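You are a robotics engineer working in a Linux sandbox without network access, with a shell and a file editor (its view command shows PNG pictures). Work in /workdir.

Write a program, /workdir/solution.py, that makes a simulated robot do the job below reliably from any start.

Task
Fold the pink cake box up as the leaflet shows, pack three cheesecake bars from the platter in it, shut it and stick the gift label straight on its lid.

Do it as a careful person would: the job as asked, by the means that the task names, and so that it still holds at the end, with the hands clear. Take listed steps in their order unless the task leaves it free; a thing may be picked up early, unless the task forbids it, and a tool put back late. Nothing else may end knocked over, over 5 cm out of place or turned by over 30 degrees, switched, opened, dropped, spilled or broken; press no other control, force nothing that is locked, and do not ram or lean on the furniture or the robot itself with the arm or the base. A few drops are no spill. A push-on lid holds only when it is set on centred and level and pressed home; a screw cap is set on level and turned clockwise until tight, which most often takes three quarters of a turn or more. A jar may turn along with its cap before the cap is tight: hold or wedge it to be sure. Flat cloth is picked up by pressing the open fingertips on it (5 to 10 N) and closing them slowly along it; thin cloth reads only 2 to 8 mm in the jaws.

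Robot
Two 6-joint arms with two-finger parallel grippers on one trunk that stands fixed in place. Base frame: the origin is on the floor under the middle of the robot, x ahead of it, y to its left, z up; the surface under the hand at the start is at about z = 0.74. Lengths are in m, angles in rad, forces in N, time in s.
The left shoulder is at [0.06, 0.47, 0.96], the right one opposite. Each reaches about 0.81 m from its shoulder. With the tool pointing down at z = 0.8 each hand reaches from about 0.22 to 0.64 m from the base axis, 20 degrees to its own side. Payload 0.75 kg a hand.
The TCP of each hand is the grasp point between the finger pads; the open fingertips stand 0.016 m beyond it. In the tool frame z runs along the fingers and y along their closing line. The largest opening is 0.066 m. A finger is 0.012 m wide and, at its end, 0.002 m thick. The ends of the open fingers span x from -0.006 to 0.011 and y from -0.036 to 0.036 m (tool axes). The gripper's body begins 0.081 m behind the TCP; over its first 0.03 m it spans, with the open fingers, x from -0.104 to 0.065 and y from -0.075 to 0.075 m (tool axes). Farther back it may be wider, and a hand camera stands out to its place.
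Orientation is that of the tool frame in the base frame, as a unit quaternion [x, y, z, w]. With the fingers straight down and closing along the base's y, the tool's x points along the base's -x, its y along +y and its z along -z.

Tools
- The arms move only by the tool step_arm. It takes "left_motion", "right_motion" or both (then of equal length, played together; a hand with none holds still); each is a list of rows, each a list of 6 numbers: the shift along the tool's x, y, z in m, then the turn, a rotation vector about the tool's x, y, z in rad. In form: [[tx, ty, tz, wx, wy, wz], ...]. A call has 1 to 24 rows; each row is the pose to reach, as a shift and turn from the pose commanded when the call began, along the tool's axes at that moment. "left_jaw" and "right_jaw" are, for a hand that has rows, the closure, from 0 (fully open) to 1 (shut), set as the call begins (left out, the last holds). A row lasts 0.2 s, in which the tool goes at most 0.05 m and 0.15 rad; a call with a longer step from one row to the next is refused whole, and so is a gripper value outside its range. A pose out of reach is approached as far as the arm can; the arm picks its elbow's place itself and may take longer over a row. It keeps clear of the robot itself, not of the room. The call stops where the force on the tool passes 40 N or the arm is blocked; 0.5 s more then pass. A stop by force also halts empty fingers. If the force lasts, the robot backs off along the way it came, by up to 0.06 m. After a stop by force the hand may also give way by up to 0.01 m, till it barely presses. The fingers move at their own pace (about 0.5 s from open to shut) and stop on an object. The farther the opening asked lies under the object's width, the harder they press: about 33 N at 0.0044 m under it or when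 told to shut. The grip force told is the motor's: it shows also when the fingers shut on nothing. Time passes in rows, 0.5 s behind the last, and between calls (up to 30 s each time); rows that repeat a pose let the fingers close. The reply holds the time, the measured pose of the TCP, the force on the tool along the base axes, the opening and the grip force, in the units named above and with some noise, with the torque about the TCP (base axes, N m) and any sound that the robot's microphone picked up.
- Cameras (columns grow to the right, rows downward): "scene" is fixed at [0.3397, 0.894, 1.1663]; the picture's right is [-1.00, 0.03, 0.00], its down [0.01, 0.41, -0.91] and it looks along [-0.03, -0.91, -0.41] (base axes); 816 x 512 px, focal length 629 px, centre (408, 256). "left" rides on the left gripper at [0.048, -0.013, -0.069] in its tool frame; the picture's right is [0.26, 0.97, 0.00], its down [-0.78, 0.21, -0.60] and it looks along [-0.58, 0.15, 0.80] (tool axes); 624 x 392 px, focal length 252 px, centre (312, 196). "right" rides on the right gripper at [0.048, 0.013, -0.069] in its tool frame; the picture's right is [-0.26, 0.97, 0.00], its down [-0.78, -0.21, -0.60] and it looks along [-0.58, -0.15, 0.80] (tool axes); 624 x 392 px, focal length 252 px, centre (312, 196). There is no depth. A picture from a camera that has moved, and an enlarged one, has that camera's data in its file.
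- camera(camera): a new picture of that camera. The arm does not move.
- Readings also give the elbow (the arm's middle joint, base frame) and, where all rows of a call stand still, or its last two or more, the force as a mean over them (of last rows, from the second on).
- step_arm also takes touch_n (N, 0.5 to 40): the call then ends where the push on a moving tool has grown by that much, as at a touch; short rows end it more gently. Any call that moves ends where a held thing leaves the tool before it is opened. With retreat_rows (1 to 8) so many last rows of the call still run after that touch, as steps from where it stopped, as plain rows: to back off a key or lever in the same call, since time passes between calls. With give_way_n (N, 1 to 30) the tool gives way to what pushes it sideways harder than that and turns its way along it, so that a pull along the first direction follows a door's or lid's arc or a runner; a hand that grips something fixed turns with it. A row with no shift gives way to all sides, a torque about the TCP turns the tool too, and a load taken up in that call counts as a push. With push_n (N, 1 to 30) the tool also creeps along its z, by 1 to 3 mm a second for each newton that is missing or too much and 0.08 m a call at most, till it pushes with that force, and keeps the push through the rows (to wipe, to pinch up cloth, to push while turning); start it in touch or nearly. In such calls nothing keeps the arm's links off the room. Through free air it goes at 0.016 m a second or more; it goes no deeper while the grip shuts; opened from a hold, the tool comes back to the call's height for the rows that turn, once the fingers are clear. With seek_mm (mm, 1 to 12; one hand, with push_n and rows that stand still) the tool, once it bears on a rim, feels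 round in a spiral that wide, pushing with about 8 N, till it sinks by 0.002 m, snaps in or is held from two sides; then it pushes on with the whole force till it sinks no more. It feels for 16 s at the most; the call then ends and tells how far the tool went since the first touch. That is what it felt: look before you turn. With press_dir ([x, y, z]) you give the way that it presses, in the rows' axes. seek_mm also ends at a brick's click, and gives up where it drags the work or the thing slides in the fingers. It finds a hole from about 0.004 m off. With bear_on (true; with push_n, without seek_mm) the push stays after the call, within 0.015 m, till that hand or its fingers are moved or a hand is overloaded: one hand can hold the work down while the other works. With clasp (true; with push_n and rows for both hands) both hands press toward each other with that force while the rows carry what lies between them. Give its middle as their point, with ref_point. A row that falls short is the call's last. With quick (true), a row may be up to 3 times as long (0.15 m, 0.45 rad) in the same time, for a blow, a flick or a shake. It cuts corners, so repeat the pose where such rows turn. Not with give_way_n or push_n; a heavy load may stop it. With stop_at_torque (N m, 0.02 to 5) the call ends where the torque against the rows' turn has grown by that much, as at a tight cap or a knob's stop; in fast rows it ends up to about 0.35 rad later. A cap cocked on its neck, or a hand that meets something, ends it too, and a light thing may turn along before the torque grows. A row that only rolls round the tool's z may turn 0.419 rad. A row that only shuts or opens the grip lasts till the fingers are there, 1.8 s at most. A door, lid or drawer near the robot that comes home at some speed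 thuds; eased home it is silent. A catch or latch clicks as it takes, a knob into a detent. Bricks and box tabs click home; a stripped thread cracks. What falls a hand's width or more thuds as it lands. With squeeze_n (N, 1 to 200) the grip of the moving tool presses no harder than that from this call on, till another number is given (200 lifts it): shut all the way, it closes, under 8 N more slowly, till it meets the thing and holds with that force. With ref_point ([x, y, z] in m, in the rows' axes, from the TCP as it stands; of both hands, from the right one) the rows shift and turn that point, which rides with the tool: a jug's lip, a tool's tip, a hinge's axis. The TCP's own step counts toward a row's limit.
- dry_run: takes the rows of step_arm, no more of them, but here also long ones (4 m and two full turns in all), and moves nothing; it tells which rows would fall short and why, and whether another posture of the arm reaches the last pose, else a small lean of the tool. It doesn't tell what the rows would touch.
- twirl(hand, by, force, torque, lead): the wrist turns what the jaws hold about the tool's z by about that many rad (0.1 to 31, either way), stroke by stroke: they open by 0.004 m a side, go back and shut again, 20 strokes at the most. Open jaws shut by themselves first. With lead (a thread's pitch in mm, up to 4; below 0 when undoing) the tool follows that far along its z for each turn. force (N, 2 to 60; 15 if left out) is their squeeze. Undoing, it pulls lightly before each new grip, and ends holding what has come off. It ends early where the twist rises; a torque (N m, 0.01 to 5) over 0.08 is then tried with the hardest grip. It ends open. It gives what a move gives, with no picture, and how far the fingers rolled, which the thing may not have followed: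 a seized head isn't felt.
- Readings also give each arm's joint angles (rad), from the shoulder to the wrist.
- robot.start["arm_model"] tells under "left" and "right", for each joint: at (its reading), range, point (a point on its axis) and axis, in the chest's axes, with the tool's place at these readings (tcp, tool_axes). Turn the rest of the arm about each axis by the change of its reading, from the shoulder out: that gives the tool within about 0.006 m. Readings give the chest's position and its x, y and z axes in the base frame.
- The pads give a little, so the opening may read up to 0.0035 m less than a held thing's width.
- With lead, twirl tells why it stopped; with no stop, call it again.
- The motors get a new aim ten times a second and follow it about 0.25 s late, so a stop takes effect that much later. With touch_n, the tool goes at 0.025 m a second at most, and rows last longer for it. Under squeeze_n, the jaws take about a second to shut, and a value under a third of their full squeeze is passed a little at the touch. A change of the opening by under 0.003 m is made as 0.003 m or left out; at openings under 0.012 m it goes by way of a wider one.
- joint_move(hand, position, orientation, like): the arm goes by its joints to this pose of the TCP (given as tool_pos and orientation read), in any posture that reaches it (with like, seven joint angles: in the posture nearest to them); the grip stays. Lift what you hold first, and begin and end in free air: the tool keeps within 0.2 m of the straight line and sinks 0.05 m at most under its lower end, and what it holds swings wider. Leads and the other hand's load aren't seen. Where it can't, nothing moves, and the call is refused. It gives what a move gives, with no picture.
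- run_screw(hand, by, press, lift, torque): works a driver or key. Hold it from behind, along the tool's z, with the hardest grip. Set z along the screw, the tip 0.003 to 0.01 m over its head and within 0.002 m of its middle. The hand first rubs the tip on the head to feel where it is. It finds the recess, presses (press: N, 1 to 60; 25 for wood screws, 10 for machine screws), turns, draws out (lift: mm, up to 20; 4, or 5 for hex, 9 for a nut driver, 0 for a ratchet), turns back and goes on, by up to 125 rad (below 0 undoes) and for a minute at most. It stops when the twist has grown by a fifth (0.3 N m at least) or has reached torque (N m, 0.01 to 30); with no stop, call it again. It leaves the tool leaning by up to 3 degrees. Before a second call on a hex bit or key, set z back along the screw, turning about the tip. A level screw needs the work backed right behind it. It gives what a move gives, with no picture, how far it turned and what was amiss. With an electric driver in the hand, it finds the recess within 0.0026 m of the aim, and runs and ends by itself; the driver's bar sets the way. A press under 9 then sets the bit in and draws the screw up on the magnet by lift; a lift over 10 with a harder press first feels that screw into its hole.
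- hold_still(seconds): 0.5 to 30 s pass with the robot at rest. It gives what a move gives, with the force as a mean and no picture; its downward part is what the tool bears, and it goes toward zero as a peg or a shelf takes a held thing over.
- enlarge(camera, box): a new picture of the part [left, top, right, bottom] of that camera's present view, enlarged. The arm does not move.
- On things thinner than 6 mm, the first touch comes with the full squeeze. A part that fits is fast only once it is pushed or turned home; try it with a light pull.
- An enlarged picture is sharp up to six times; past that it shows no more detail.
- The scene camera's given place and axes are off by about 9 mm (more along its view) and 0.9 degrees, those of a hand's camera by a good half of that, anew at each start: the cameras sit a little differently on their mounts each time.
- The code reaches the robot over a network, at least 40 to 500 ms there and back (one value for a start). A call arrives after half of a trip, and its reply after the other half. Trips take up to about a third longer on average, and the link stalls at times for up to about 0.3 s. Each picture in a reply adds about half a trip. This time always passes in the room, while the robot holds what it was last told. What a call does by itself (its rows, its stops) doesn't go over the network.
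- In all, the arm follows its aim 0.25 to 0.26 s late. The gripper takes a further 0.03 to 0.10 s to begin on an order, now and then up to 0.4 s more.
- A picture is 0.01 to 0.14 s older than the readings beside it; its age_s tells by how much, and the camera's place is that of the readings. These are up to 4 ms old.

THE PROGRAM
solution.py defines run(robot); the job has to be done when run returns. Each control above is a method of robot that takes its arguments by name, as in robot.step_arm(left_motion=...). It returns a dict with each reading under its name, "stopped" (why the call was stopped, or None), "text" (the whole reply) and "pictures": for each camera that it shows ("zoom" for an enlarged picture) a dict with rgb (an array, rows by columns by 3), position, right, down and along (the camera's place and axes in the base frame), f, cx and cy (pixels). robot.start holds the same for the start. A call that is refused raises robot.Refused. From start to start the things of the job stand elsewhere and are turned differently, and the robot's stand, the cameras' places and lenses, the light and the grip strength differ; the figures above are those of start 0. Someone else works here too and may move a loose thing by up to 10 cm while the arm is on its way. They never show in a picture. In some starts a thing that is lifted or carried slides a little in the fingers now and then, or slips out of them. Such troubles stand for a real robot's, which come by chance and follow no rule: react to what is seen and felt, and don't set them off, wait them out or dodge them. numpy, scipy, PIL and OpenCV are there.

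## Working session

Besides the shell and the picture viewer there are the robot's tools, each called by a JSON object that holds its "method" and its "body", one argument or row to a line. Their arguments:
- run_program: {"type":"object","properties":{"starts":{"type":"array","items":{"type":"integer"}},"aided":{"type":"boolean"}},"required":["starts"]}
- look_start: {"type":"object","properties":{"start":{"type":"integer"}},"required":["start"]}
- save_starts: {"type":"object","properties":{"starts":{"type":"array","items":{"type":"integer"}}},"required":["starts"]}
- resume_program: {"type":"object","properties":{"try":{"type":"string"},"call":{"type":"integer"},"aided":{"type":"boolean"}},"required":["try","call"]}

Start 0 reads:
time_s: 0.0
left_tool_pos: [0.358, 0.316, 0.9933]
left_orientation: [0.001, 1.0, 0.004, -0.008]
left_ft_force: [0.1, 0.1, -1.1]
left_ft_torque: [-0.02, -0.02, 0.02]
left_gripper_width: 0.066
left_finger_force: 0.0
left_joint angles: [0.476, -0.042, 0.0, 1.845, 0.0, 1.356, 0.473]
left_elbow: [0.1018, 0.4481, 1.2619]
right_tool_pos: [0.2842, -0.0438, 1.0508]
right_orientation: [-0.004, 1.0, -0.011, -0.006]
right_ft_force: [-0.6, 0.0, 0.0]
right_ft_torque: [-0.02, 0.0, 0.0]
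right_gripper_width: 0.066
right_finger_force: 0.1
right_joint angles: [1.086, 0.48, 0.0, 0.918, 0.002, 1.77, 1.079]
right_elbow: [0.1488, -0.301, 1.1992]
chest position: [-0.0, -0.0001, 0.9599]
chest axes: [[1.0, -0.0004, 0.0], [0.0004, 1.0, 0.0], [0.0, 0.0, 1.0]]
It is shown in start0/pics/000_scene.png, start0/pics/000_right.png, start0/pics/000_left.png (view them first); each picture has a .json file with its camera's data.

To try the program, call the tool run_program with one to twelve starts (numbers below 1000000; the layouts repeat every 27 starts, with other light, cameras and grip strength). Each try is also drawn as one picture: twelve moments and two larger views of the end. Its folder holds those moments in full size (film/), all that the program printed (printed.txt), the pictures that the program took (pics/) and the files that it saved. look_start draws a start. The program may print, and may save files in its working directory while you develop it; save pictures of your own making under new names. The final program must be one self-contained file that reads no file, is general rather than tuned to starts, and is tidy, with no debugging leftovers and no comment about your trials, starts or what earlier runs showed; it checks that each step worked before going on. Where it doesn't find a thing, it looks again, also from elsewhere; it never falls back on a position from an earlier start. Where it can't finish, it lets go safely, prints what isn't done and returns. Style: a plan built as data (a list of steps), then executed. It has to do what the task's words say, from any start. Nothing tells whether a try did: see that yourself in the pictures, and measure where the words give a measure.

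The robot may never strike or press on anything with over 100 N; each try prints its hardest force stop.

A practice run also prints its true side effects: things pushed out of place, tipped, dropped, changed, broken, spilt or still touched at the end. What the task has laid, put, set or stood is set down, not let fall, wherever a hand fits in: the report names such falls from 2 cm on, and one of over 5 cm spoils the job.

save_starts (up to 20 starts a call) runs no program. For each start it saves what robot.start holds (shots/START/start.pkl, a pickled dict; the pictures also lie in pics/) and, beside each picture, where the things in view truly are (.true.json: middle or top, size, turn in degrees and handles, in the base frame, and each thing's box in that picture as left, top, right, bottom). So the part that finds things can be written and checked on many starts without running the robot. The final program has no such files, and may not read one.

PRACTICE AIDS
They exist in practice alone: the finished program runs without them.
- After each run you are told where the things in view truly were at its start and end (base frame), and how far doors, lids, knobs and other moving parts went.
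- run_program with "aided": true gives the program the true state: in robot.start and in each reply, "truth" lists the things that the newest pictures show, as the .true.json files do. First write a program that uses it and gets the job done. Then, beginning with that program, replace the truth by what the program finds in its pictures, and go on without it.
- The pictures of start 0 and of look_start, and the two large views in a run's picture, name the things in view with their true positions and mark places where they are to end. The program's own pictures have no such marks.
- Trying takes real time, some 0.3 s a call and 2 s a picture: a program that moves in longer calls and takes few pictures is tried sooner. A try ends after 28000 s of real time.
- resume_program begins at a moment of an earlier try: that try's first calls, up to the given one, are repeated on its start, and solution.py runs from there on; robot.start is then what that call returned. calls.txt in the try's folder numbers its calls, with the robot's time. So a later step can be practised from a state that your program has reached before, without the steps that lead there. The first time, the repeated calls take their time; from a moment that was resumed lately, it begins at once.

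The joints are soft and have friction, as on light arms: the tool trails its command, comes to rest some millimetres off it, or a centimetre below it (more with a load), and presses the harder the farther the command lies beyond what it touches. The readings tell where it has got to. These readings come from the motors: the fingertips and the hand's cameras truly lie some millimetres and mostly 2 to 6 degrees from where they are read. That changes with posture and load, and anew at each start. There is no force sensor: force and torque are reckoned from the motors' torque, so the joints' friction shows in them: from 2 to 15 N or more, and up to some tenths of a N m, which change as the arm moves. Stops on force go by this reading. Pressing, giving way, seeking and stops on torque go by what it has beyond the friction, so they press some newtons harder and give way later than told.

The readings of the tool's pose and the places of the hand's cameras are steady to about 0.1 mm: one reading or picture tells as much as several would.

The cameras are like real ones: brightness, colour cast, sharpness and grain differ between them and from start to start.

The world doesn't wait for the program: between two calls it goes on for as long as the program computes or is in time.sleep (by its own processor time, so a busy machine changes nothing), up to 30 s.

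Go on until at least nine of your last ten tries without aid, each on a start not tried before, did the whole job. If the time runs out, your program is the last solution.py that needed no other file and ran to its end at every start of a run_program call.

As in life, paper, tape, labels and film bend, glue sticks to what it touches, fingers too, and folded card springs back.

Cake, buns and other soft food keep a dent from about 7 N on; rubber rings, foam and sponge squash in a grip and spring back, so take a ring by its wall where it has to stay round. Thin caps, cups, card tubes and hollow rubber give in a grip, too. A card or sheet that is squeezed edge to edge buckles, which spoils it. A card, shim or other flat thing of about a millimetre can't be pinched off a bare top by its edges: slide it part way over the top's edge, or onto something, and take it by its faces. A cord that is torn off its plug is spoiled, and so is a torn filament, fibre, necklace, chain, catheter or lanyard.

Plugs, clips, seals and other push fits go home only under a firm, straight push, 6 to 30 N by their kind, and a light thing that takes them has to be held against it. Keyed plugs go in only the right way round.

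```bash
cd /workdir; ls -laR . | head -50; cat start0/pics/*.json; nproc; free -g; python3 -V
```

```text
.:
total 16
drwxr-xr-x  4 agent agent 4096 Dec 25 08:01 .
drwxr-xr-x 22 root  root  4096 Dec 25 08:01 ..
drwxr-xr-x  2 agent agent 4096 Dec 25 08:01 pics
drwxr-xr-x  3 agent agent 4096 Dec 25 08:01 start0

./pics:
total 8
drwxr-xr-x 2 agent agent 4096 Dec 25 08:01 .
drwxr-xr-x 4 agent agent 4096 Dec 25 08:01 ..

./start0:
total 12
drwxr-xr-x 3 agent agent 4096 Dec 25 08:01 .
drwxr-xr-x 4 agent agent 4096 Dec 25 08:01 ..
drwxr-xr-x 2 agent agent 4096 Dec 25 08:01 pics

./start0/pics:
total 1460
drwxr-xr-x 2 agent agent   4096 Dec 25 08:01 .
drwxr-xr-x 3 agent agent   4096 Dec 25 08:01 ..
-rw-r--r-- 1 agent agent    195 Jan  1  1970 000_left.json
-rw-r--r-- 1 agent agent 395170 Jan  1  1970 000_left.png
-rw-r--r-- 1 agent agent    200 Jan  1  1970 000_right.json
-rw-r--r-- 1 agent agent 379482 Jan  1  1970 000_right.png
-rw-r--r-- 1 agent agent    196 Jan  1  1970 000_scene.json
-rw-r--r-- 1 agent agent 693676 Jan  1  1970 000_scene.png
{"position": [0.3118, 0.303, 1.0628], "right": [-0.2516, 0.9677, 0.0116], "down": [0.7866, 0.1974, 0.585], "along": [0.5638, 0.1564, -0.811], "f": 252.4, "cx": 312.0, "cy": 196.0, "age_s": 0.035}{"position": [0.2372, -0.0299, 1.1205], "right": [0.2509, 0.9677, -0.0237], "down": [0.7841, -0.1889, 0.5913], "along": [0.5678, -0.1671, -0.8061], "f": 252.4, "cx": 312.0, "cy": 196.0, "age_s": 0.04}{"position": [0.3397, 0.894, 1.1663], "right": [-0.9995, 0.0315, 0.0], "down": [0.013, 0.4119, -0.9112], "along": [-0.0287, -0.9107, -0.4121], "f": 628.6, "cx": 408.0, "cy": 256.0, "age_s": 0.034}2
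               total        used        free      shared  buff/cache   available
Mem:               3           0           3           0           0           3
Swap:              0           0           0
Python 3.13.15
```

View /workdir/start0/pics/000_scene.png

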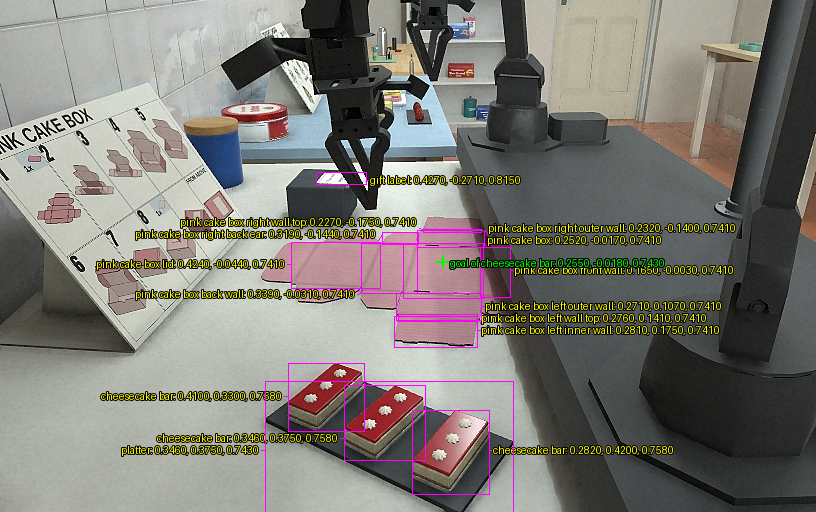

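View /workdir/start0/pics/000_right.png

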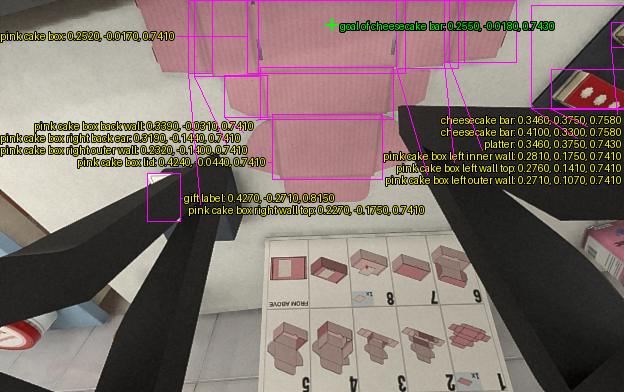

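View /workdir/start0/pics/000_left.png

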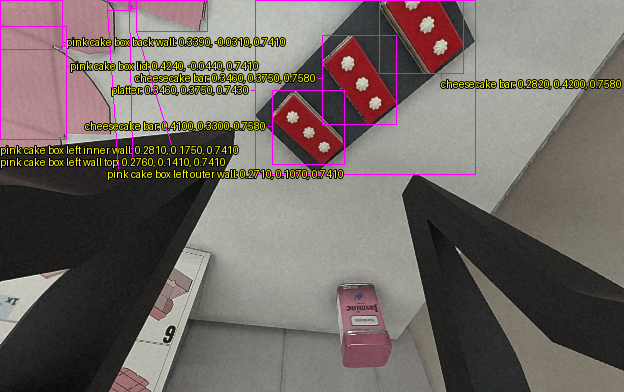

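{"method": "save_starts", "body": {
  "starts": [0,1,2,3,4,5,6,7,8,9,10,11,12,13]
}}

```text
shots/0: start.pkl, pics/000_scene.true.json, pics/000_right.true.json, pics/000_left.true.json
shots/1: start.pkl, pics/000_scene.true.json, pics/000_right.true.json, pics/000_left.true.json
shots/2: start.pkl, pics/000_scene.true.json, pics/000_right.true.json, pics/000_left.true.json
shots/3: start.pkl, pics/000_scene.true.json, pics/000_right.true.json, pics/000_left.true.json
shots/4: start.pkl, pics/000_scene.true.json, pics/000_right.true.json, pics/000_left.true.json
shots/5: start.pkl, pics/000_scene.true.json, pics/000_right.true.json, pics/000_left.true.json
shots/6: start.pkl, pics/000_scene.true.json, pics/000_right.true.json, pics/000_left.true.json
shots/7: start.pkl, pics/000_scene.true.json, pics/000_right.true.json, pics/000_left.true.json
shots/8: start.pkl, pics/000_scene.true.json, pics/000_right.true.json, pics/000_left.true.json
shots/9: start.pkl, pics/000_scene.true.json, pics/000_right.true.json, pics/000_left.true.json
shots/10: start.pkl, pics/000_scene.true.json, pics/000_right.true.json, pics/000_left.true.json
shots/11: start.pkl, pics/000_scene.true.json, pics/000_right.true.json, pics/000_left.true.json
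shots/12: start.pkl, pics/000_scene.true.json, pics/000_right.true.json, pics/000_left.true.json
shots/13: start.pkl, pics/000_scene.true.json, pics/000_right.true.json, pics/000_left.true.json
```

```bash
cd /workdir; cat > solution.py <<'EOF'
from PIL import Image
def run(robot):
    print({k:v for k,v in robot.start.items() if k not in ('pictures',)})
    r=robot.enlarge(camera='right', box=[255,230,505,392])
    print(r['text'])
    r=robot.enlarge(camera='scene', box=[0,70,260,360])
    r=robot.enlarge(camera='scene', box=[250,190,530,360])
    r=robot.enlarge(camera='scene', box=[270,150,400,230])
    r=robot.enlarge(camera='right', box=[140,0,530,220])
    print(dir(robot))
EOF
```

```text
(no output)
```

{"method": "run_program", "body": {
  "starts": [0],
  "aided": true
}}

```text
start 0: the program ran to its end; ended at 1 s after 5 calls; force stops 0; side effects: none; picture: runs/002_start0/film.png
truly, at the start (base frame, m): pink cake box middle [0.252, -0.017, 0.741], turned -99.0 degrees; cheesecake bar middle [0.346, 0.375, 0.758], turned 53.0 degrees; pink cake box inside top [0.255, -0.018, 0.743], turned -99.0 degrees; cheesecake bar middle [0.282, 0.42, 0.758], turned 57.0 degrees; cheesecake bar middle [0.41, 0.33, 0.758], turned 58.0 degrees; gift label middle [0.427, -0.271, 0.815], turned -99.0 degrees; platter middle [0.346, 0.375, 0.743], turned 55.0 degrees; pink cake box left inner wall middle [0.281, 0.175, 0.741], turned to 0.0 degrees (shut 90.0, open 0.0); pink cake box back wall middle [0.339, -0.031, 0.741], turned to -0.0 degrees (shut 90.0, open 0.0); pink cake box left wall top middle [0.276, 0.141, 0.741], turned to 0.0 degrees (shut 90.0, open 0.0); pink cake box right back ear middle [0.319, -0.144, 0.741],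 turned to 0.0 degrees (shut 90.0, open 0.0); pink cake box right outer wall middle [0.232, -0.14, 0.741], turned to -0.0 degrees (shut 90.0, open 0.0); pink cake box front wall middle [0.165, -0.003, 0.741], turned to -0.0 degrees (shut 90.0, open 0.0); pink cake box lid middle [0.424, -0.044, 0.741], turned to -0.0 degrees (shut 90.0, open 0.0); pink cake box left outer wall middle [0.271, 0.107, 0.741], turned to -0.0 degrees (shut 90.0, open 0.0); pink cake box right wall top middle [0.227, -0.175, 0.741], turned to 0.0 degrees (shut 90.0, open 0.0)
truly, at the end (base frame, m): pink cake box middle [0.252, -0.017, 0.741], turned -99.0 degrees; cheesecake bar middle [0.346, 0.375, 0.758], turned 53.0 degrees; pink cake box inside top [0.255, -0.018, 0.743], turned -99.0 degrees; cheesecake bar middle [0.282, 0.42, 0.758], turned 57.0 degrees; cheesecake bar middle [0.41, 0.33, 0.758], turned 58.0 degrees; gift label middle [0.427, -0.271, 0.815], turned -99.0 degrees; platter middle [0.346, 0.375, 0.743], turned 55.0 degrees; pink cake box left inner wall middle [0.281, 0.175, 0.741], turned to 0.0 degrees (shut 90.0, open 0.0); pink cake box back wall middle [0.339, -0.031, 0.741], turned to -0.0 degrees (shut 90.0, open 0.0); pink cake box left wall top middle [0.276, 0.141, 0.741], turned to 0.0 degrees (shut 90.0, open 0.0); pink cake box right back ear middle [0.319, -0.144, 0.741], turned to 0.0 degrees (shut 90.0, open 0.0); pink cake box right outer wall middle [0.232, -0.14, 0.741], turned to -0.0 degrees (shut 90.0, open 0.0); pink cake box front wall middle [0.165, -0.003, 0.741], turned to -0.0 degrees (shut 90.0, open 0.0); pink cake box lid middle [0.424, -0.044, 0.741], turned to -0.0 degrees (shut 90.0, open 0.0); pink cake box left outer wall middle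 [0.271, 0.107, 0.741], turned to -0.0 degrees (shut 90.0, open 0.0); pink cake box right wall top middle [0.227, -0.175, 0.741], turned to 0.0 degrees (shut 90.0, open 0.0)
truly, parts that move: pink cake box left inner wall turns from 90 (shut) to 0 (open) degrees: 0 at the start, 0 to 0 on the way, 0 at the end; pink cake box back wall turns from 90 (shut) to 0 (open) degrees: -0 at the start, -0 to -0 on the way, -0 at the end; pink cake box left wall top turns from 90 (shut) to 0 (open) degrees: 0 at the start, 0 to 0 on the way, 0 at the end; pink cake box right back ear turns from 90 (shut) to 0 (open) degrees: 0 at the start, 0 to 0 on the way, 0 at the end; pink cake box right outer wall turns from 90 (shut) to 0 (open) degrees: -0 at the start, -0 to -0 on the way, -0 at the end; pink cake box front wall turns from 90 (shut) to 0 (open) degrees: -0 at the start, -0 to -0 on the way, -0 at the end; pink cake box lid turns from 90 (shut) to 0 (open) degrees: -0 at the start, -0 to -0 on the way, -0 at the end; pink cake box left outer wall turns from 90 (shut) to 0 (open) degrees: -0 at the start, -0 to -0 on the way, -0 at the end
ot': [0.37, -0.035, 0.741], 'now': -0.0, 'shut_open': [90.0, 0.0]}, {'name': 'pink cake box left outer wall', 'centre': [0.271, 0.107, 0.741], 'moves': 'turns', 'axis': [0.99, -0.15, 0.0], 'pivot': [0.266, 0.075, 0.741], 'now': -0.0, 'shut_open': [90.0, 0.0]}, {'name': 'pink cake box right wall top', 'centre': [0.227, -0.175, 0.741], 'moves': 'turns', 'axis': [-0.99, 0.15, 0.0], 'pivot': [0.227, -0.171, 0.741], 'now': 0.0, 'shut_open': [90.0, 0.0]}], 'arm_model': {'left': {'at': [0.47595, -0.04119, 0.0, 1.84569, 0.0007, 1.35612, 0.47316], 'range': [[-3.05433, 3.05433], [-1.81514, 1.22173], [0.0, 0.0], [0.03491, 3.10669], [-3.05433, 3.05433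], [-1.8326, 2.19911], [-3.05433, 3.05433]], 'point': [[0.06, 0.47, -0.048], [0.06, 0.47, 0.0], [0.06, 0.47, 0.0], [0.1019, 0.4484, 0.3022], [0.2749, 0.3592, 0.2559], [0.3613, 0.3147, 0.2327], [0.3595, 0.3155, 0.128]], 'axis': [[0.0, 0.0, -1.0], [0.4582, 0.8888, 0.0], [0.0, 0.0, 0.0], [0.4582, 0.8888, 0.0], [-0.8647, 0.4458, 0.2316], [0.4581, 0.8889, -0.0007], [0.0173, -0.0081, 0.9998]], 'slides': [False, False, False, False, False, False, False], 'tcp': [0.358, 0.3163, 0.033], 'tool_axes': [[-0.9999, 0.0019, 0.0165], [0.002, 1.0, 0.0081], [-0.0165, 0.0081, -0.9998]]}, 'right': {'at': [1.08612, 0.47927, 0.0, 0.91735, 0.00122, 1.76924, 1.07861], 'range': [[-3.05433, 3.05433], [-1.81514, 1.22173], [0.0, 0.0], [0.03491, 3.10669], [-3.05433, 3.05433], [-1.8326, 2.19911], [-3.05433, 3.05433]], 'point': [[0.06, -0.47, -0.0481], [0.06, -0.47, 0.0], [0.06, -0.47, 0.0], [0.1491, -0.3008, 0.2387], [0.2409, -0.1265, 0.2734], [0.2867, -0.0394, 0.2907], [0.2854, -0.0416, 0.186]], 'axis': [[0.0, 0.0, 1.0], [-0.8848, 0.4659, 0.0], [0.0, 0.0, 0.0], [-0.8848, 0.4659, 0.0], [0.4589, 0.8715, 0.1732], [-0.8849, 0.4657, 0.0012], [-0.0124, -0.021, -0.9997]], 'slides': [False, False, False, False, False, False, False], 'tcp': [0.2843, -0.0436, 0.091], 'tool_axes': [[-0.9999, -0.0068, 0.0118], [-0.0071, 0.9998, -0.0209], [-0.0116, -0.021, -0.9997]]}}}
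2.42 times; it has an f, cx and cy of its own
['Refused', '__class__', '__delattr__', '__dict__', '__dir__', '__doc__', '__eq__', '__firstlineno__', '__format__', '__ge__', '__getattr__', '__getattribute__', '__getstate__', '__gt__', '__hash__', '__init__', '__init_subclass__', '__le__', '__lt__', '__module__', '__ne__', '__new__', '__reduce__', '__reduce_ex__', '__repr__', '__setattr__', '__sizeof__', '__static_attributes__', '__str__', '__subclasshook__', '__weakref__', '_answer', '_n', 'start']
```

```bash
cd /workdir; ls runs/* runs/002_start0/*; python3 -c "
import json
for t in json.load(open('shots/0/pics/000_scene.true.json')) if isinstance(json.load(open('shots/0/pics/000_scene.true.json')),list) else [json.load(open('shots/0/pics/000_scene.true.json'))]: print(t)
"; cat runs/002_start0/calls.txt
```

```text
runs/002_start0/calls.txt
runs/002_start0/film.png
runs/002_start0/printed.txt
runs/002_start0/solution.py

runs/002_start0:
calls.txt
film
film.png
pics
printed.txt
solution.py

runs/002_start0/film:
00_0s.png
01_0s.png
02_0s.png
03_0s.png
04_0s.png
05_0s.png
06_1s.png
07_1s.png
08_1s.png
09_1s.png
10_1s.png
11_1s.png

runs/002_start0/pics:
000_left.json
000_left.png
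000_right.json
000_right.png
000_scene.json
000_scene.png
001_zoom.json
001_zoom.png
002_zoom.json
002_zoom.png
003_zoom.json
003_zoom.png
004_zoom.json
004_zoom.png
005_zoom.json
005_zoom.png
{'time_s': 0.0, 'things': [{'name': 'pink cake box', 'centre': [0.252, -0.017, 0.741], 'size': [0.186, 0.113, 0.003], 'yaw': -99.0, 'tilt': 0, 'foot_top_z': [0.74, 0.743], 'box': [403, 243, 483, 298]}, {'name': 'cheesecake bar', 'centre': [0.346, 0.375, 0.758], 'size': [0.086, 0.04, 0.025], 'yaw': 53.0, 'tilt': 0, 'foot_top_z': [0.746, 0.771], 'box': [344, 385, 425, 460]}, {'name': 'pink cake box inside', 'top': [0.255, -0.018, 0.743], 'size': [0.142, 0.086], 'yaw': -99.0}, {'name': 'cheesecake bar', 'centre': [0.282, 0.42, 0.758], 'size': [0.086, 0.04, 0.025], 'yaw': 57.0, 'tilt': 0, 'foot_top_z': [0.746, 0.771], 'box': [412, 410, 489, 494]}, {'name': 'cheesecake bar', 'centre': [0.41, 0.33, 0.758], 'size': [0.086, 0.04, 0.025], 'yaw': 58.0, 'tilt': 0, 'foot_top_z': [0.746, 0.771], 'box': [288, 363, 364, 431]}, {'name': 'gift label', 'centre': [0.427, -0.271, 0.815], 'size': [0.07, 0.09, 0.0], 'yaw': -99.0, 'tilt': 0, 'foot_top_z': [0.814, 0.816], 'box': [316, 172, 366, 184]}, {'name': 'platter', 'centre': [0.346, 0.375, 0.743], 'size': [0.11, 0.235, 0.006], 'yaw': 55.0, 'tilt': 0, 'foot_top_z': [0.74, 0.746], 'box': [265, 381, 513, 512]}, {'name': 'pink cake box left inner wall', 'centre': [0.281, 0.175, 0.741], 'handles': [[0.285, 0.198, 0.741]], 'moves': 'turns', 'axis': [0.99, -0.15, 0.0], 'pivot': [0.277, 0.144, 0.741], 'now': 0.0, 'shut_open': [90.0, 0.0], 'box': [394, 316, 477, 347]}, {'name': 'pink cake box back wall', 'centre': [0.339, -0.031, 0.741], 'moves': 'turns', 'axis': [-0.15, -0.99, 0.0], 'pivot': [0.307, -0.026, 0.741], 'now': -0.0, 'shut_open': [90.0, 0.0], 'box':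 [361, 243, 417, 293]}, {'name': 'pink cake box left wall top', 'centre': [0.276, 0.141, 0.741], 'moves': 'turns', 'axis': [0.99, -0.15, 0.0], 'pivot': [0.276, 0.138, 0.741], 'now': 0.0, 'shut_open': [90.0, 0.0], 'box': [398, 314, 477, 321]}, {'name': 'pink cake box right back ear', 'centre': [0.319, -0.144, 0.741], 'handles': [[0.313, -0.162, 0.741]], 'moves': 'turns', 'axis': [-0.99, 0.15, 0.0], 'pivot': [0.325, -0.119, 0.741], 'now': 0.0, 'shut_open': [90.0, 0.0], 'box': [382, 232, 418, 244]}, {'name': 'pink cake box right outer wall', 'centre': [0.232, -0.14, 0.741], 'moves': 'turns', 'axis': [-0.99, 0.15, 0.0], 'pivot': [0.237, -0.109, 0.741], 'now': -0.0, 'shut_open': [90.0, 0.0], 'box': [417, 230, 484, 247]}, {'name': 'pink cake box front wall', 'centre': [0.165, -0.003, 0.741], 'moves': 'turns', 'axis': [0.15, 0.99, 0.0], 'pivot': [0.196, -0.008, 0.741], 'now': -0.0, 'shut_open': [90.0, 0.0], 'box': [480, 247, 510, 297]}, {'name': 'pink cake box lid', 'centre': [0.424, -0.044, 0.741], 'moves': 'turns', 'axis': [-0.15, -0.99, 0.0], 'pivot': [0.37, -0.035, 0.741], 'now': -0.0, 'shut_open': [90.0, 0.0], 'box': [291, 242, 380, 288]}, {'name': 'pink cake box left outer wall', 'centre': [0.271, 0.107, 0.741], 'moves': 'turns', 'axis': [0.99, -0.15, 0.0], 'pivot': [0.266, 0.075, 0.741], 'now': -0.0, 'shut_open': [90.0, 0.0], 'box': [396, 293, 481, 320]}, {'name': 'pink cake box right wall top', 'centre': [0.227, -0.175, 0.741], 'moves': 'turns', 'axis': [-0.99, 0.15, 0.0], 'pivot': [0.227, -0.171, 0.741], 'now': 0.0, 'shut_open': [90.0, 0.0], 'box': [423, 229, 481, 232]}]}
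1 0.1 s enlarge
2 0.2 s enlarge
3 0.4 s enlarge
4 0.5 s enlarge
5 0.7 s enlarge
```

View /workdir/runs/002_start0/pics/001_zoom.png

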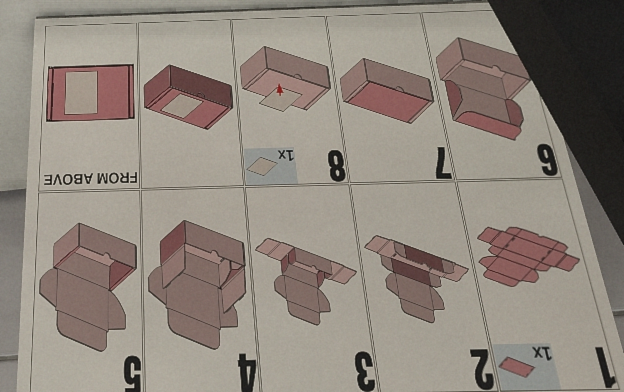

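View /workdir/runs/002_start0/pics/002_zoom.png

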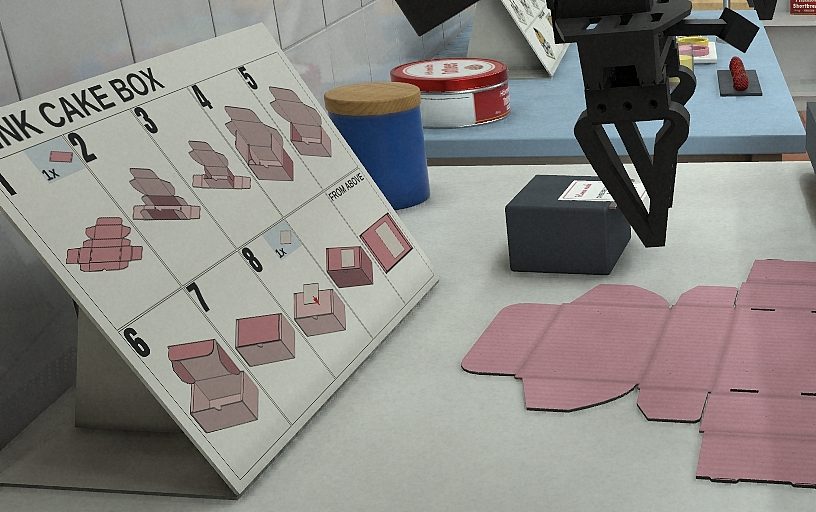

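View /workdir/runs/002_start0/pics/003_zoom.png

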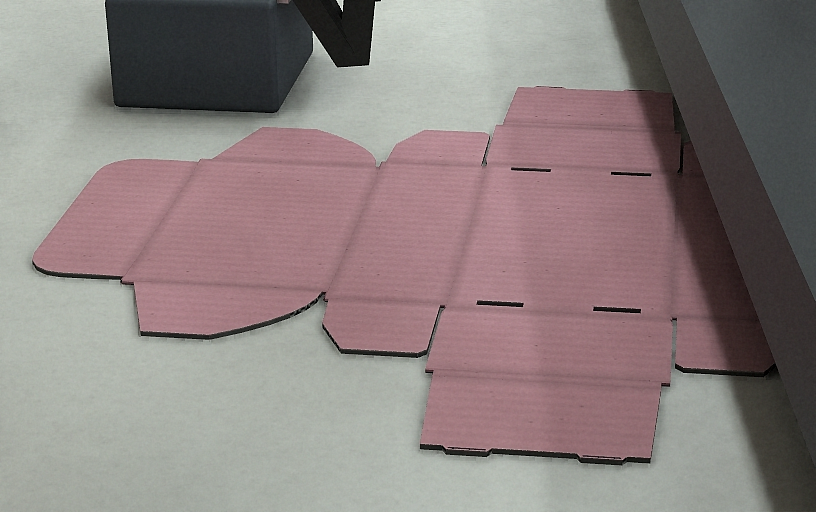

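View /workdir/runs/002_start0/pics/004_zoom.png

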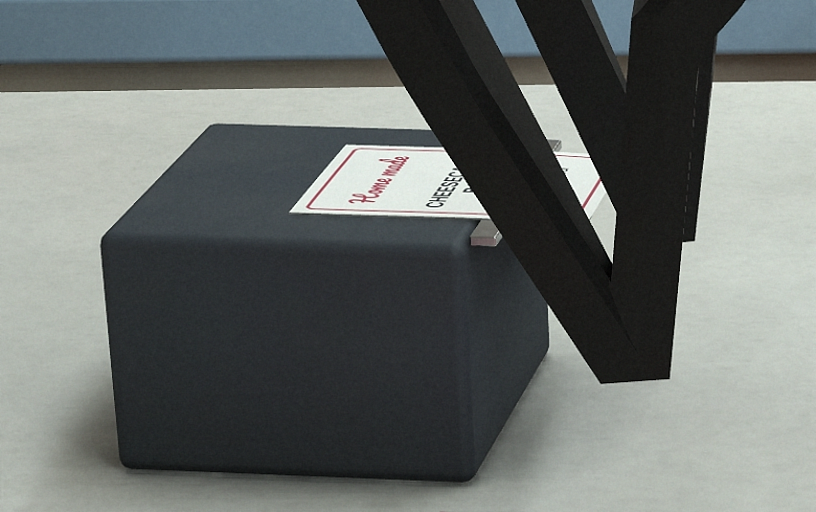

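View /workdir/runs/002_start0/film.png

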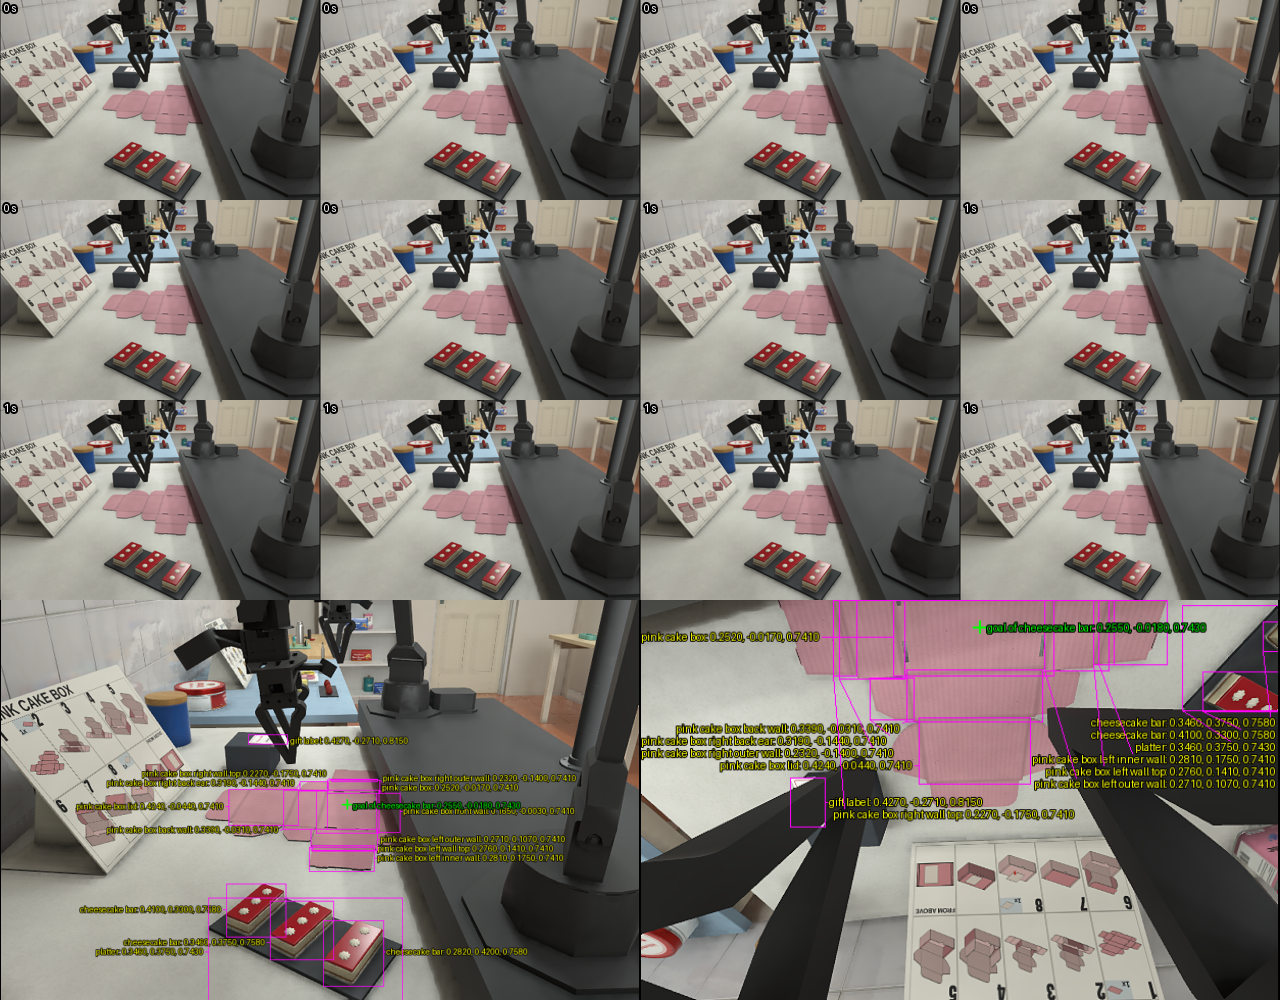

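```bash
cd /workdir; cat > lay.py <<'EOF'
import json,glob,sys,pickle
for s in sorted(int(p.split('/')[1]) for p in glob.glob('shots/*')):
    T={}
    bars=[]
    for c in ['scene','left','right']:
        for t in json.load(open(f'shots/{s}/pics/000_{c}.true.json'))['things']:
            if t['name']=='cheesecake bar':
                if t['centre'] not in [b['centre'] for b in bars]: bars.append(t)
            else: T[t['name']]=t
    st=pickle.load(open(f'shots/{s}/start.pkl','rb'))
    def f(n):
        t=T.get(n)
        return '-' if t is None else f"{t['centre']} {t['yaw']:.0f}"
    print(s,'box',f('pink cake box'),T['pink cake box']['size'],'lab',f('gift label'),'plat',f('platter'),len(bars),bars[0]['size'],[round(b['yaw']) for b in bars], 'cam',st['pictures']['scene']['position'])
EOF
python3 lay.py; python3 - <<'EOF'
import json,glob
names={}
for p in glob.glob('/workdir/shots/*/pics/*.true.json'):
    for t in json.load(open(p))['things']:
        names[t['name']]=names.get(t['name'],0)+1
print(names)
from PIL import Image
ims=[Image.open(f'/workdir/shots/{s}/pics/000_scene.png').resize((544,341)) for s in range(1,10)]
W=Image.new('RGB',(544*3,341*3))
for i,im in enumerate(ims): W.paste(im,(544*(i%3),341*(i//3)))
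W.save('/tmp/m.png')
EOF
```

```text
0 box [0.252, -0.017, 0.741] -99 [0.186, 0.113, 0.003] lab [0.427, -0.271, 0.815] -99 plat [0.346, 0.375, 0.743] 55 3 [0.086, 0.04, 0.025] [53, 57, 58] cam [0.3397 0.894  1.1663]
1 box [0.31, 0.004, 0.741] -55 [0.186, 0.113, 0.003] lab [0.458, -0.262, 0.815] -83 plat - 3 [0.086, 0.04, 0.025] [85, 89, 90] cam [ 0.2198 -0.8383  1.0539]
2 box [0.498, 0.003, 0.741] 109 [0.186, 0.113, 0.003] lab [0.426, -0.362, 0.815] -67 plat [0.336, 0.481, 0.743] -48 3 [0.086, 0.04, 0.025] [-50, -45, -46] cam [ 0.0236 -0.9653  1.255 ]
3 box [0.36, -0.051, 0.741] -117 [0.186, 0.113, 0.003] lab [0.426, -0.352, 0.815] -114 plat - 3 [0.086, 0.04, 0.025] [162, 163, 158] cam [ 0.3602 -0.8333  1.2424]
4 box [0.392, 0.091, 0.741] 64 [0.186, 0.113, 0.003] lab [0.482, -0.27, 0.815] -87 plat - 3 [0.086, 0.04, 0.025] [158, 153, 157] cam [0.2332 1.0245 1.1138]
5 box [0.286, 0.003, 0.741] -90 [0.186, 0.113, 0.003] lab [0.562, -0.331, 0.815] -124 plat [0.465, 0.371, 0.743] 22 3 [0.086, 0.04, 0.025] [20, 25, 24] cam [ 0.2682 -0.8257  1.163 ]
6 box [0.353, 0.017, 0.741] -44 [0.186, 0.113, 0.003] lab [0.418, -0.374, 0.815] -85 plat - 3 [0.086, 0.04, 0.025] [-65, -69, -64] cam [0.0851 0.8775 1.2299]
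7 box [0.34, 0.064, 0.741] -84 [0.186, 0.113, 0.003] lab [0.612, -0.272, 0.815] -119 plat [0.552, 0.357, 0.743] 112 3 [0.086, 0.04, 0.025] [114, 115, 110] cam [ 0.1483 -0.7972  1.1386]
8 box [0.379, -0.01, 0.741] -59 [0.186, 0.113, 0.003] lab [0.535, -0.344, 0.815] -87 plat - 3 [0.086, 0.04, 0.025] [118, 117, 113] cam [0.298  0.9221 1.2295]
9 box [0.336, 0.188, 0.741] -120 [0.186, 0.113, 0.003] lab [0.431, -0.289, 0.815] -83 plat - 3 [0.086, 0.04, 0.025] [154, 153, 149] cam [0.0836 1.0441 1.0977]
10 box [0.451, -0.049, 0.741] 138 [0.186, 0.113, 0.003] lab [0.288, -0.389, 0.815] -75 plat - 3 [0.086, 0.04, 0.025] [138, 137, 133] cam [ 0.2527 -0.8989  1.2329]
11 box [0.348, -0.013, 0.741] -92 [0.186, 0.113, 0.003] lab [0.408, -0.407, 0.815] -116 plat - 3 [0.086, 0.04, 0.025] [18, 19, 14] cam [0.1202 0.937  1.132 ]
12 box [0.359, 0.029, 0.741] -119 [0.186, 0.113, 0.003] lab [0.554, -0.309, 0.815] -93 plat [0.341, 0.388, 0.743] 10 3 [0.086, 0.04, 0.025] [13, 8, 12] cam [0.2194 0.9654 1.1558]
13 box [0.28, 0.074, 0.741] -80 [0.186, 0.113, 0.003] lab [0.454, -0.274, 0.815] -124 plat [0.412, 0.368, 0.743] -50 3 [0.086, 0.04, 0.025] [-47, -52, -48] cam [ 0.2916 -0.7796  1.2125]
{'pink cake box': 42, 'cheesecake bar': 126, 'pink cake box inside': 42, 'gift label': 42, 'pink cake box front wall': 36, 'pink cake box back wall': 33, 'pink cake box right outer wall': 39, 'pink cake box right front ear': 36, 'pink cake box right back ear': 30, 'pink cake box right wall top': 36, 'pink cake box left outer wall': 27, 'pink cake box left front ear': 21, 'pink cake box left back ear': 18, 'pink cake box right inner wall': 30, 'pink cake box left wall top': 15, 'platter': 18, 'pink cake box right lid wing': 18, 'pink cake box lid': 21, 'label feeder': 3, 'lid': 3, 'stoneware jar': 3, 'pink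 cake box left lid wing': 9, 'pink cake box left inner wall': 15, 'pink cake box tuck flap': 9}
```

View /tmp/m.png

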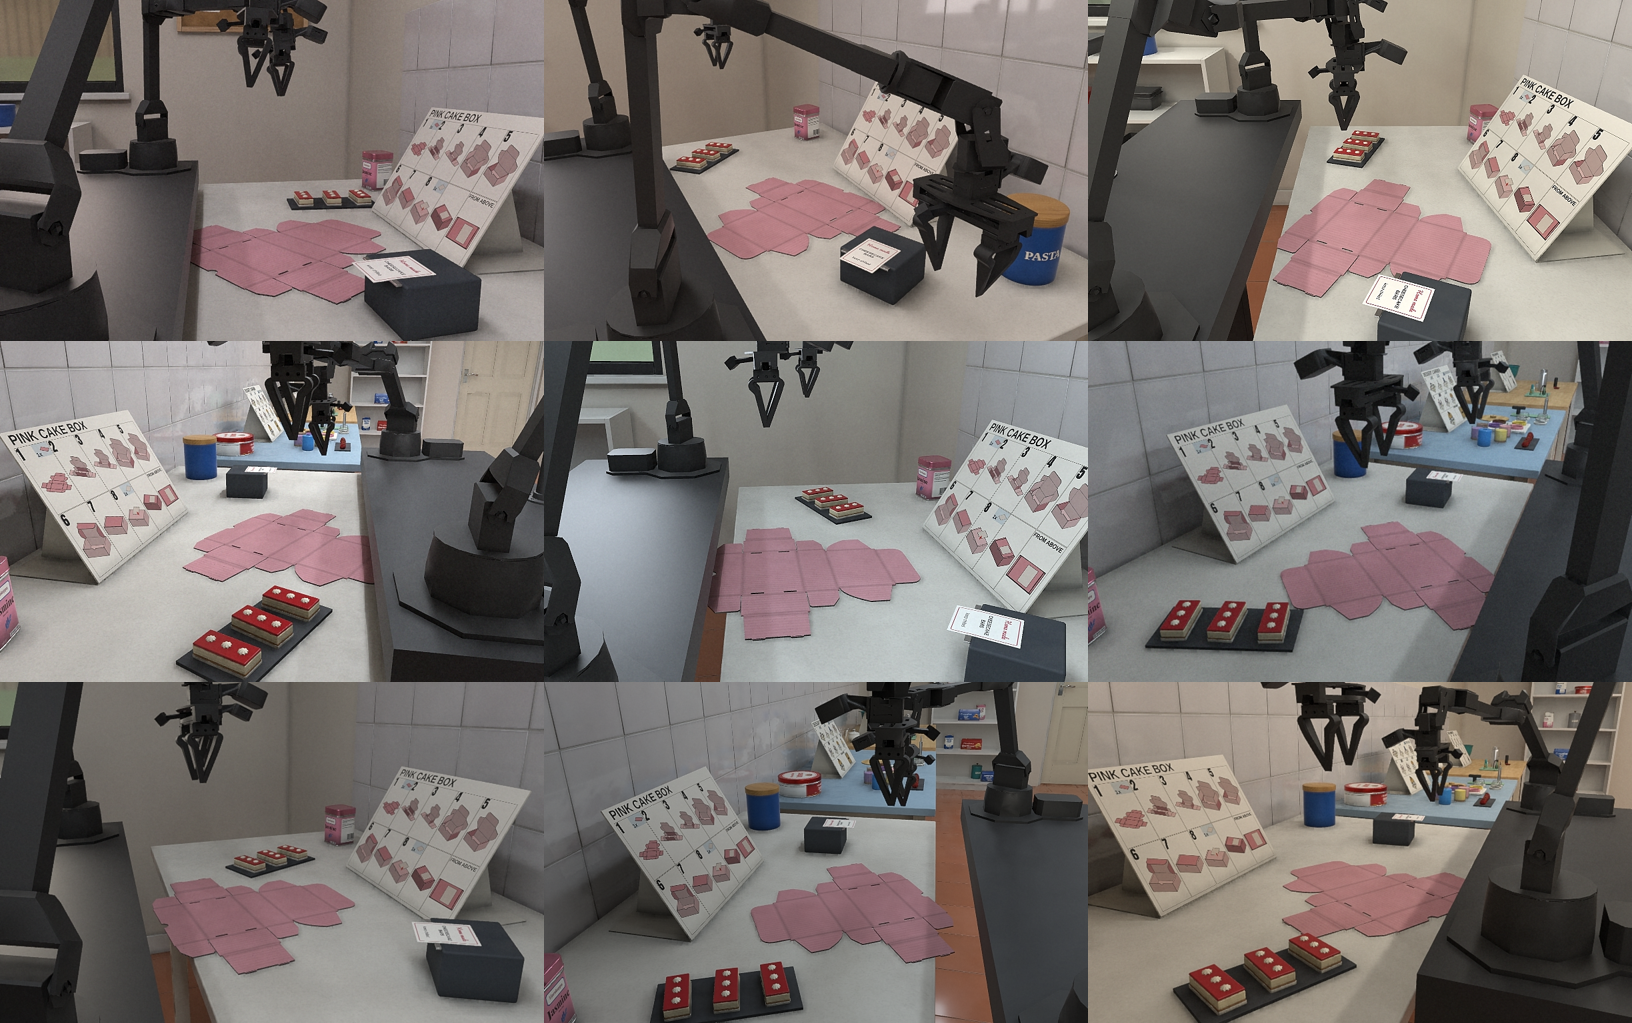

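```bash
cd /workdir; python3 - <<'EOF'
import json,glob,numpy as np
acc={}
for s in range(14):
    T={t['name']:t for t in json.load(open(f'shots/{s}/pics/000_scene.true.json'))['things']}
    b=T['pink cake box']; a=np.radians(b['yaw']); R=np.array([[np.cos(a),-np.sin(a),0],[np.sin(a),np.cos(a),0],[0,0,1]]); c=np.array(b['centre'])
    for n,t in T.items():
        if n.startswith('pink cake box '):
            d=acc.setdefault(n,{})
            for k in ('centre','pivot','top'):
                if k in t: d.setdefault(k,[]).append(R.T@(np.array(t[k])-c))
            if 'handles' in t: d.setdefault('handle',[]).append(R.T@(np.array(t['handles'][0])-c))
            if 'axis' in t: d.setdefault('axis',[]).append(R.T@np.array(t['axis'])/1000)
        if n in('label feeder','lid','stoneware jar'): print(s,t)
    if 'label feeder' in T: print(T['gift label'])
np.set_printoptions(precision=1,suppress=True)
for n,d in sorted(acc.items()):
    print(n[14:],{k:(np.mean(v,0)*1000).round(1).tolist() for k,v in d.items()},len(list(d.values())[0]))
EOF
head -c 1500 runs/002_start0/printed.txt
```

```text
2 {'name': 'label feeder', 'centre': [0.461, -0.347, 0.777], 'size': [0.12, 0.118, 0.075], 'yaw': -67.0, 'tilt': 0, 'foot_top_z': [0.74, 0.815], 'box': [444, 339, 574, 458]}
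2 {'name': 'lid', 'centre': [0.729, -0.445, 0.866], 'size': [0.115, 0.115, 0.027], 'yaw': -20.0, 'tilt': 0, 'foot_top_z': [0.852, 0.88], 'box': [687, 290, 789, 343]}
2 {'name': 'stoneware jar', 'centre': [0.729, -0.445, 0.801], 'size': [0.111, 0.111, 0.122], 'yaw': -20.0, 'tilt': 0, 'foot_top_z': [0.74, 0.862], 'box': [677, 336, 784, 429]}
{'name': 'gift label', 'centre': [0.426, -0.362, 0.815], 'size': [0.07, 0.09, 0.0], 'yaw': -67.0, 'tilt': 0, 'foot_top_z': [0.814, 0.816], 'box': [443, 358, 535, 410]}
back wall {'centre': [-0.1, 88.1, 0.0], 'pivot': [0.1, 56.4, 0.0], 'axis': [1.0, 0.0, 0.0]} 11
front wall {'centre': [-0.0, -87.8, 0.0], 'pivot': [0.0, -56.6, 0.0], 'axis': [-1.0, -0.0, 0.0]} 12
inside {'top': [0.1, 3.9, 2.0]} 14
left back ear {'centre': [-114.9, 86.7, 0.0], 'pivot': [-89.9, 88.6, 0.0], 'handle': [-134.4, 83.0, 0.0], 'axis': [-0.0, 1.0, 0.0]} 6
left front ear {'centre': [-114.8, -87.0, 0.0], 'pivot': [-90.0, -88.9, 0.0], 'handle': [-134.4, -82.9, 0.0], 'axis': [-0.0, 1.0, 0.0]} 7
left inner wall {'centre': [-194.2, -0.9, 0.0], 'pivot': [-163.1, -0.8, 0.0], 'handle': [-217.6, -0.6, 0.0], 'axis': [-0.0, 1.0, 0.0]} 5
left lid wing {'centre': [-104.9, 174.7, 0.0], 'pivot': [-81.9, 172.8, 0.0], 'handle': [-127.7, 186.0, 0.0], 'axis': [-0.0, 1.0, 0.0]} 3
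left outer wall {'centre': [-125.2, -0.4, 0.0], 'pivot': [-93.2, -0.4, 0.0], 'axis': [-0.0, 1.0, 0.0]} 9
left wall top {'centre': [-159.9, -0.6, 0.0], 'pivot': [-156.4, -0.7, 0.0], 'axis': [-0.0, 1.0, 0.0]} 5
lid {'centre': [0.4, 174.4, 0.0], 'pivot': [0.2, 119.5, 0.0], 'axis': [1.0, 0.0, 0.0]} 7
right back ear {'centre': [114.9, 86.7, 0.0], 'pivot': [89.7, 88.9, 0.0], 'handle': [134.2, 83.0, 0.0], 'axis': [0.0, -1.0, 0.0]} 10
right front ear {'centre': [115.1, -86.5, 0.0], 'pivot': [89.9, -88.6, 0.0], 'handle': [134.5, -82.6, 0.0], 'axis': [0.0, -1.0, 0.0]} 12
right inner wall {'centre': [194.3, 0.4, 0.0], 'pivot': [163.2, 0.3, 0.0], 'handle': [217.3, 0.4, 0.0], 'axis': [0.0, -1.0, 0.0]} 10
right lid wing {'centre': [105.1, 175.3, 0.0], 'pivot': [81.7, 173.0, 0.0], 'handle': [127.7, 186.6, 0.0], 'axis': [0.0, -1.0, 0.0]} 6
right outer wall {'centre': [124.9, 0.0, 0.0], 'pivot': [93.2, 0.0, 0.0], 'axis': [0.0, -1.0, 0.0]} 13
right wall top {'centre': [159.9, 0.0, 0.0], 'pivot': [156.3, 0.1, 0.0], 'axis': [0.0, -1.0, 0.0]} 12
tuck flap {'centre': [0.2, 256.9, 0.0], 'pivot': [0.4, 229.1, 0.0], 'handle': [0.4, 276.9, 0.0], 'axis': [1.0, 0.0, 0.0]} 3
{'stopped': None, 'text': 'time_s: 0.0\nleft_tool_pos: [0.358, 0.316, 0.9933]\nleft_orientation: [0.001, 1.0, 0.004, -0.008]\nleft_ft_force: [0.1, 0.1, -1.1]\nleft_ft_torque: [-0.02, -0.02, 0.02]\nleft_gripper_width: 0.066\nleft_finger_force: 0.0\nleft_joint angles: [0.476, -0.042, 0.0, 1.845, 0.0, 1.356, 0.473]\nleft_elbow: [0.1018, 0.4481, 1.2619]\nright_tool_pos: [0.2842, -0.0438, 1.0508]\nright_orientation: [-0.004, 1.0, -0.011, -0.006]\nright_ft_force: [-0.6, 0.0, 0.0]\nright_ft_torque: [-0.02, 0.0, 0.0]\nright_gripper_width: 0.066\nright_finger_force: 0.1\nright_joint angles: [1.086, 0.48, 0.0, 0.918, 0.002, 1.77, 1.079]\nright_elbow: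 [0.1488, -0.301, 1.1992]\nchest position: [-0.0, -0.0001, 0.9599]\nchest axes: [[1.0, -0.0004, 0.0], [0.0004, 1.0, 0.0], [0.0, 0.0, 1.0]]', 'time_s': 0.0, 'left_tool_pos': [0.358, 0.316, 0.9933], 'left_orientation': [0.001, 1.0, 0.004, -0.008], 'left_ft_force': [0.1, 0.1, -1.1], 'left_ft_torque': [-0.02, -0.02, 0.02], 'left_gripper_width': 0.066, 'left_finger_force': 0.0, 'left_joint angles': [0.476, -0.042, 0.0, 1.845, 0.0, 1.356, 0.473], 'left_elbow': [0.1018, 0.4481, 1.2619], 'right_tool_pos': [0.2842, -0.0438, 1.0508], 'right_orientation': [-0.004, 1.0, -0.011, -0.006], 'right_ft_force': [-0.6, 0.0, 0.0], 'right_ft_torque': [-0.02, 0.0, 0.0], 'right_gripper_width': 0.066, 'right_finger_force': 0.1, 'right_joint angles': [1.086, 0.48, 0.0, 0.918, 0.002, 1.77, 1.079], 'right_elbow': [0.1488, -0.301, 1.1992], 'chest position': [-0.0, -0.0
```

```bash
cd /workdir; cat > solution.py <<'EOF'
import numpy as np, time, pickle
from scipy.spatial.transform import Rotation as Rot
def toolR(yaw=0,pitch=0,roll=0):
    R0=np.diag([-1.,1,-1])
    return Rot.from_euler('z',yaw,degrees=True).as_matrix()@Rot.from_euler('y',pitch,degrees=True).as_matrix()@Rot.from_euler('x',roll,degrees=True).as_matrix()@R0
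def run(robot):
    s=robot.start
    cmd={h:(np.array(s[h+'_tool_pos']),Rot.from_quat(s[h+'_orientation']).as_matrix()) for h in('left','right')}
    log=[]
    def go(h,p,R,**kw):
        p0,R0=cmd[h]; d=R0.T@(np.array(p)-p0); w=Rot.from_matrix(R0.T@R).as_rotvec()
        n=int(max(np.linalg.norm(d)/0.04,np.linalg.norm(w)/0.14))+1
        rows=[list(np.r_[d,w]*(i+1)/n) for i in range(n)]
        t=time.time()
        r=robot.step_arm(**{h+'_motion':rows},**kw)
        cmd[h]=(np.array(p),R)
        Rm=Rot.from_quat(r[h+'_orientation']).as_matrix()
        print(h,n,'real %.1f'%(time.time()-t),'t',r['time_s'],'err',((np.array(r[h+'_tool_pos'])-p)*1000).round(1),np.degrees(Rot.from_matrix(Rm@R.T).as_rotvec()).round(1),r[h+'_ft_force'],r['stopped'],list(r.get('pictures',{}).keys()), 'truth' in r)
        return r
    r=go('left',[0.3,0.3,1.0],toolR())
    print(r['text'])
    for p,R in [([0.34,0.0,1.0],toolR(0,25)),([0.36,0.0,0.95],toolR(0,35)),([0.28,0,0.95],toolR(0,0)),([0.3,-0.1,0.88],toolR(0,20)),([0.45,0.0,0.88],toolR(0,20))]:
        r=go('right',p,R)
        t=time.time(); r=robot.camera(camera='right'); print('cam %.1f'%(time.time()-t),r['time_s'])
    print(r['text'], r.keys())
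    go('right',[0.35,-0.1,0.9],toolR(0,0),right_jaw=1)
    robot.camera(camera='right')
    robot.camera(camera='scene')
    r=robot.dry_run(right_motion=[[0,0,0.1,0,0,0],[0,0,0.1,0,1.5,0]]); print(r['text'])
EOF
```

```text
(no output)
```

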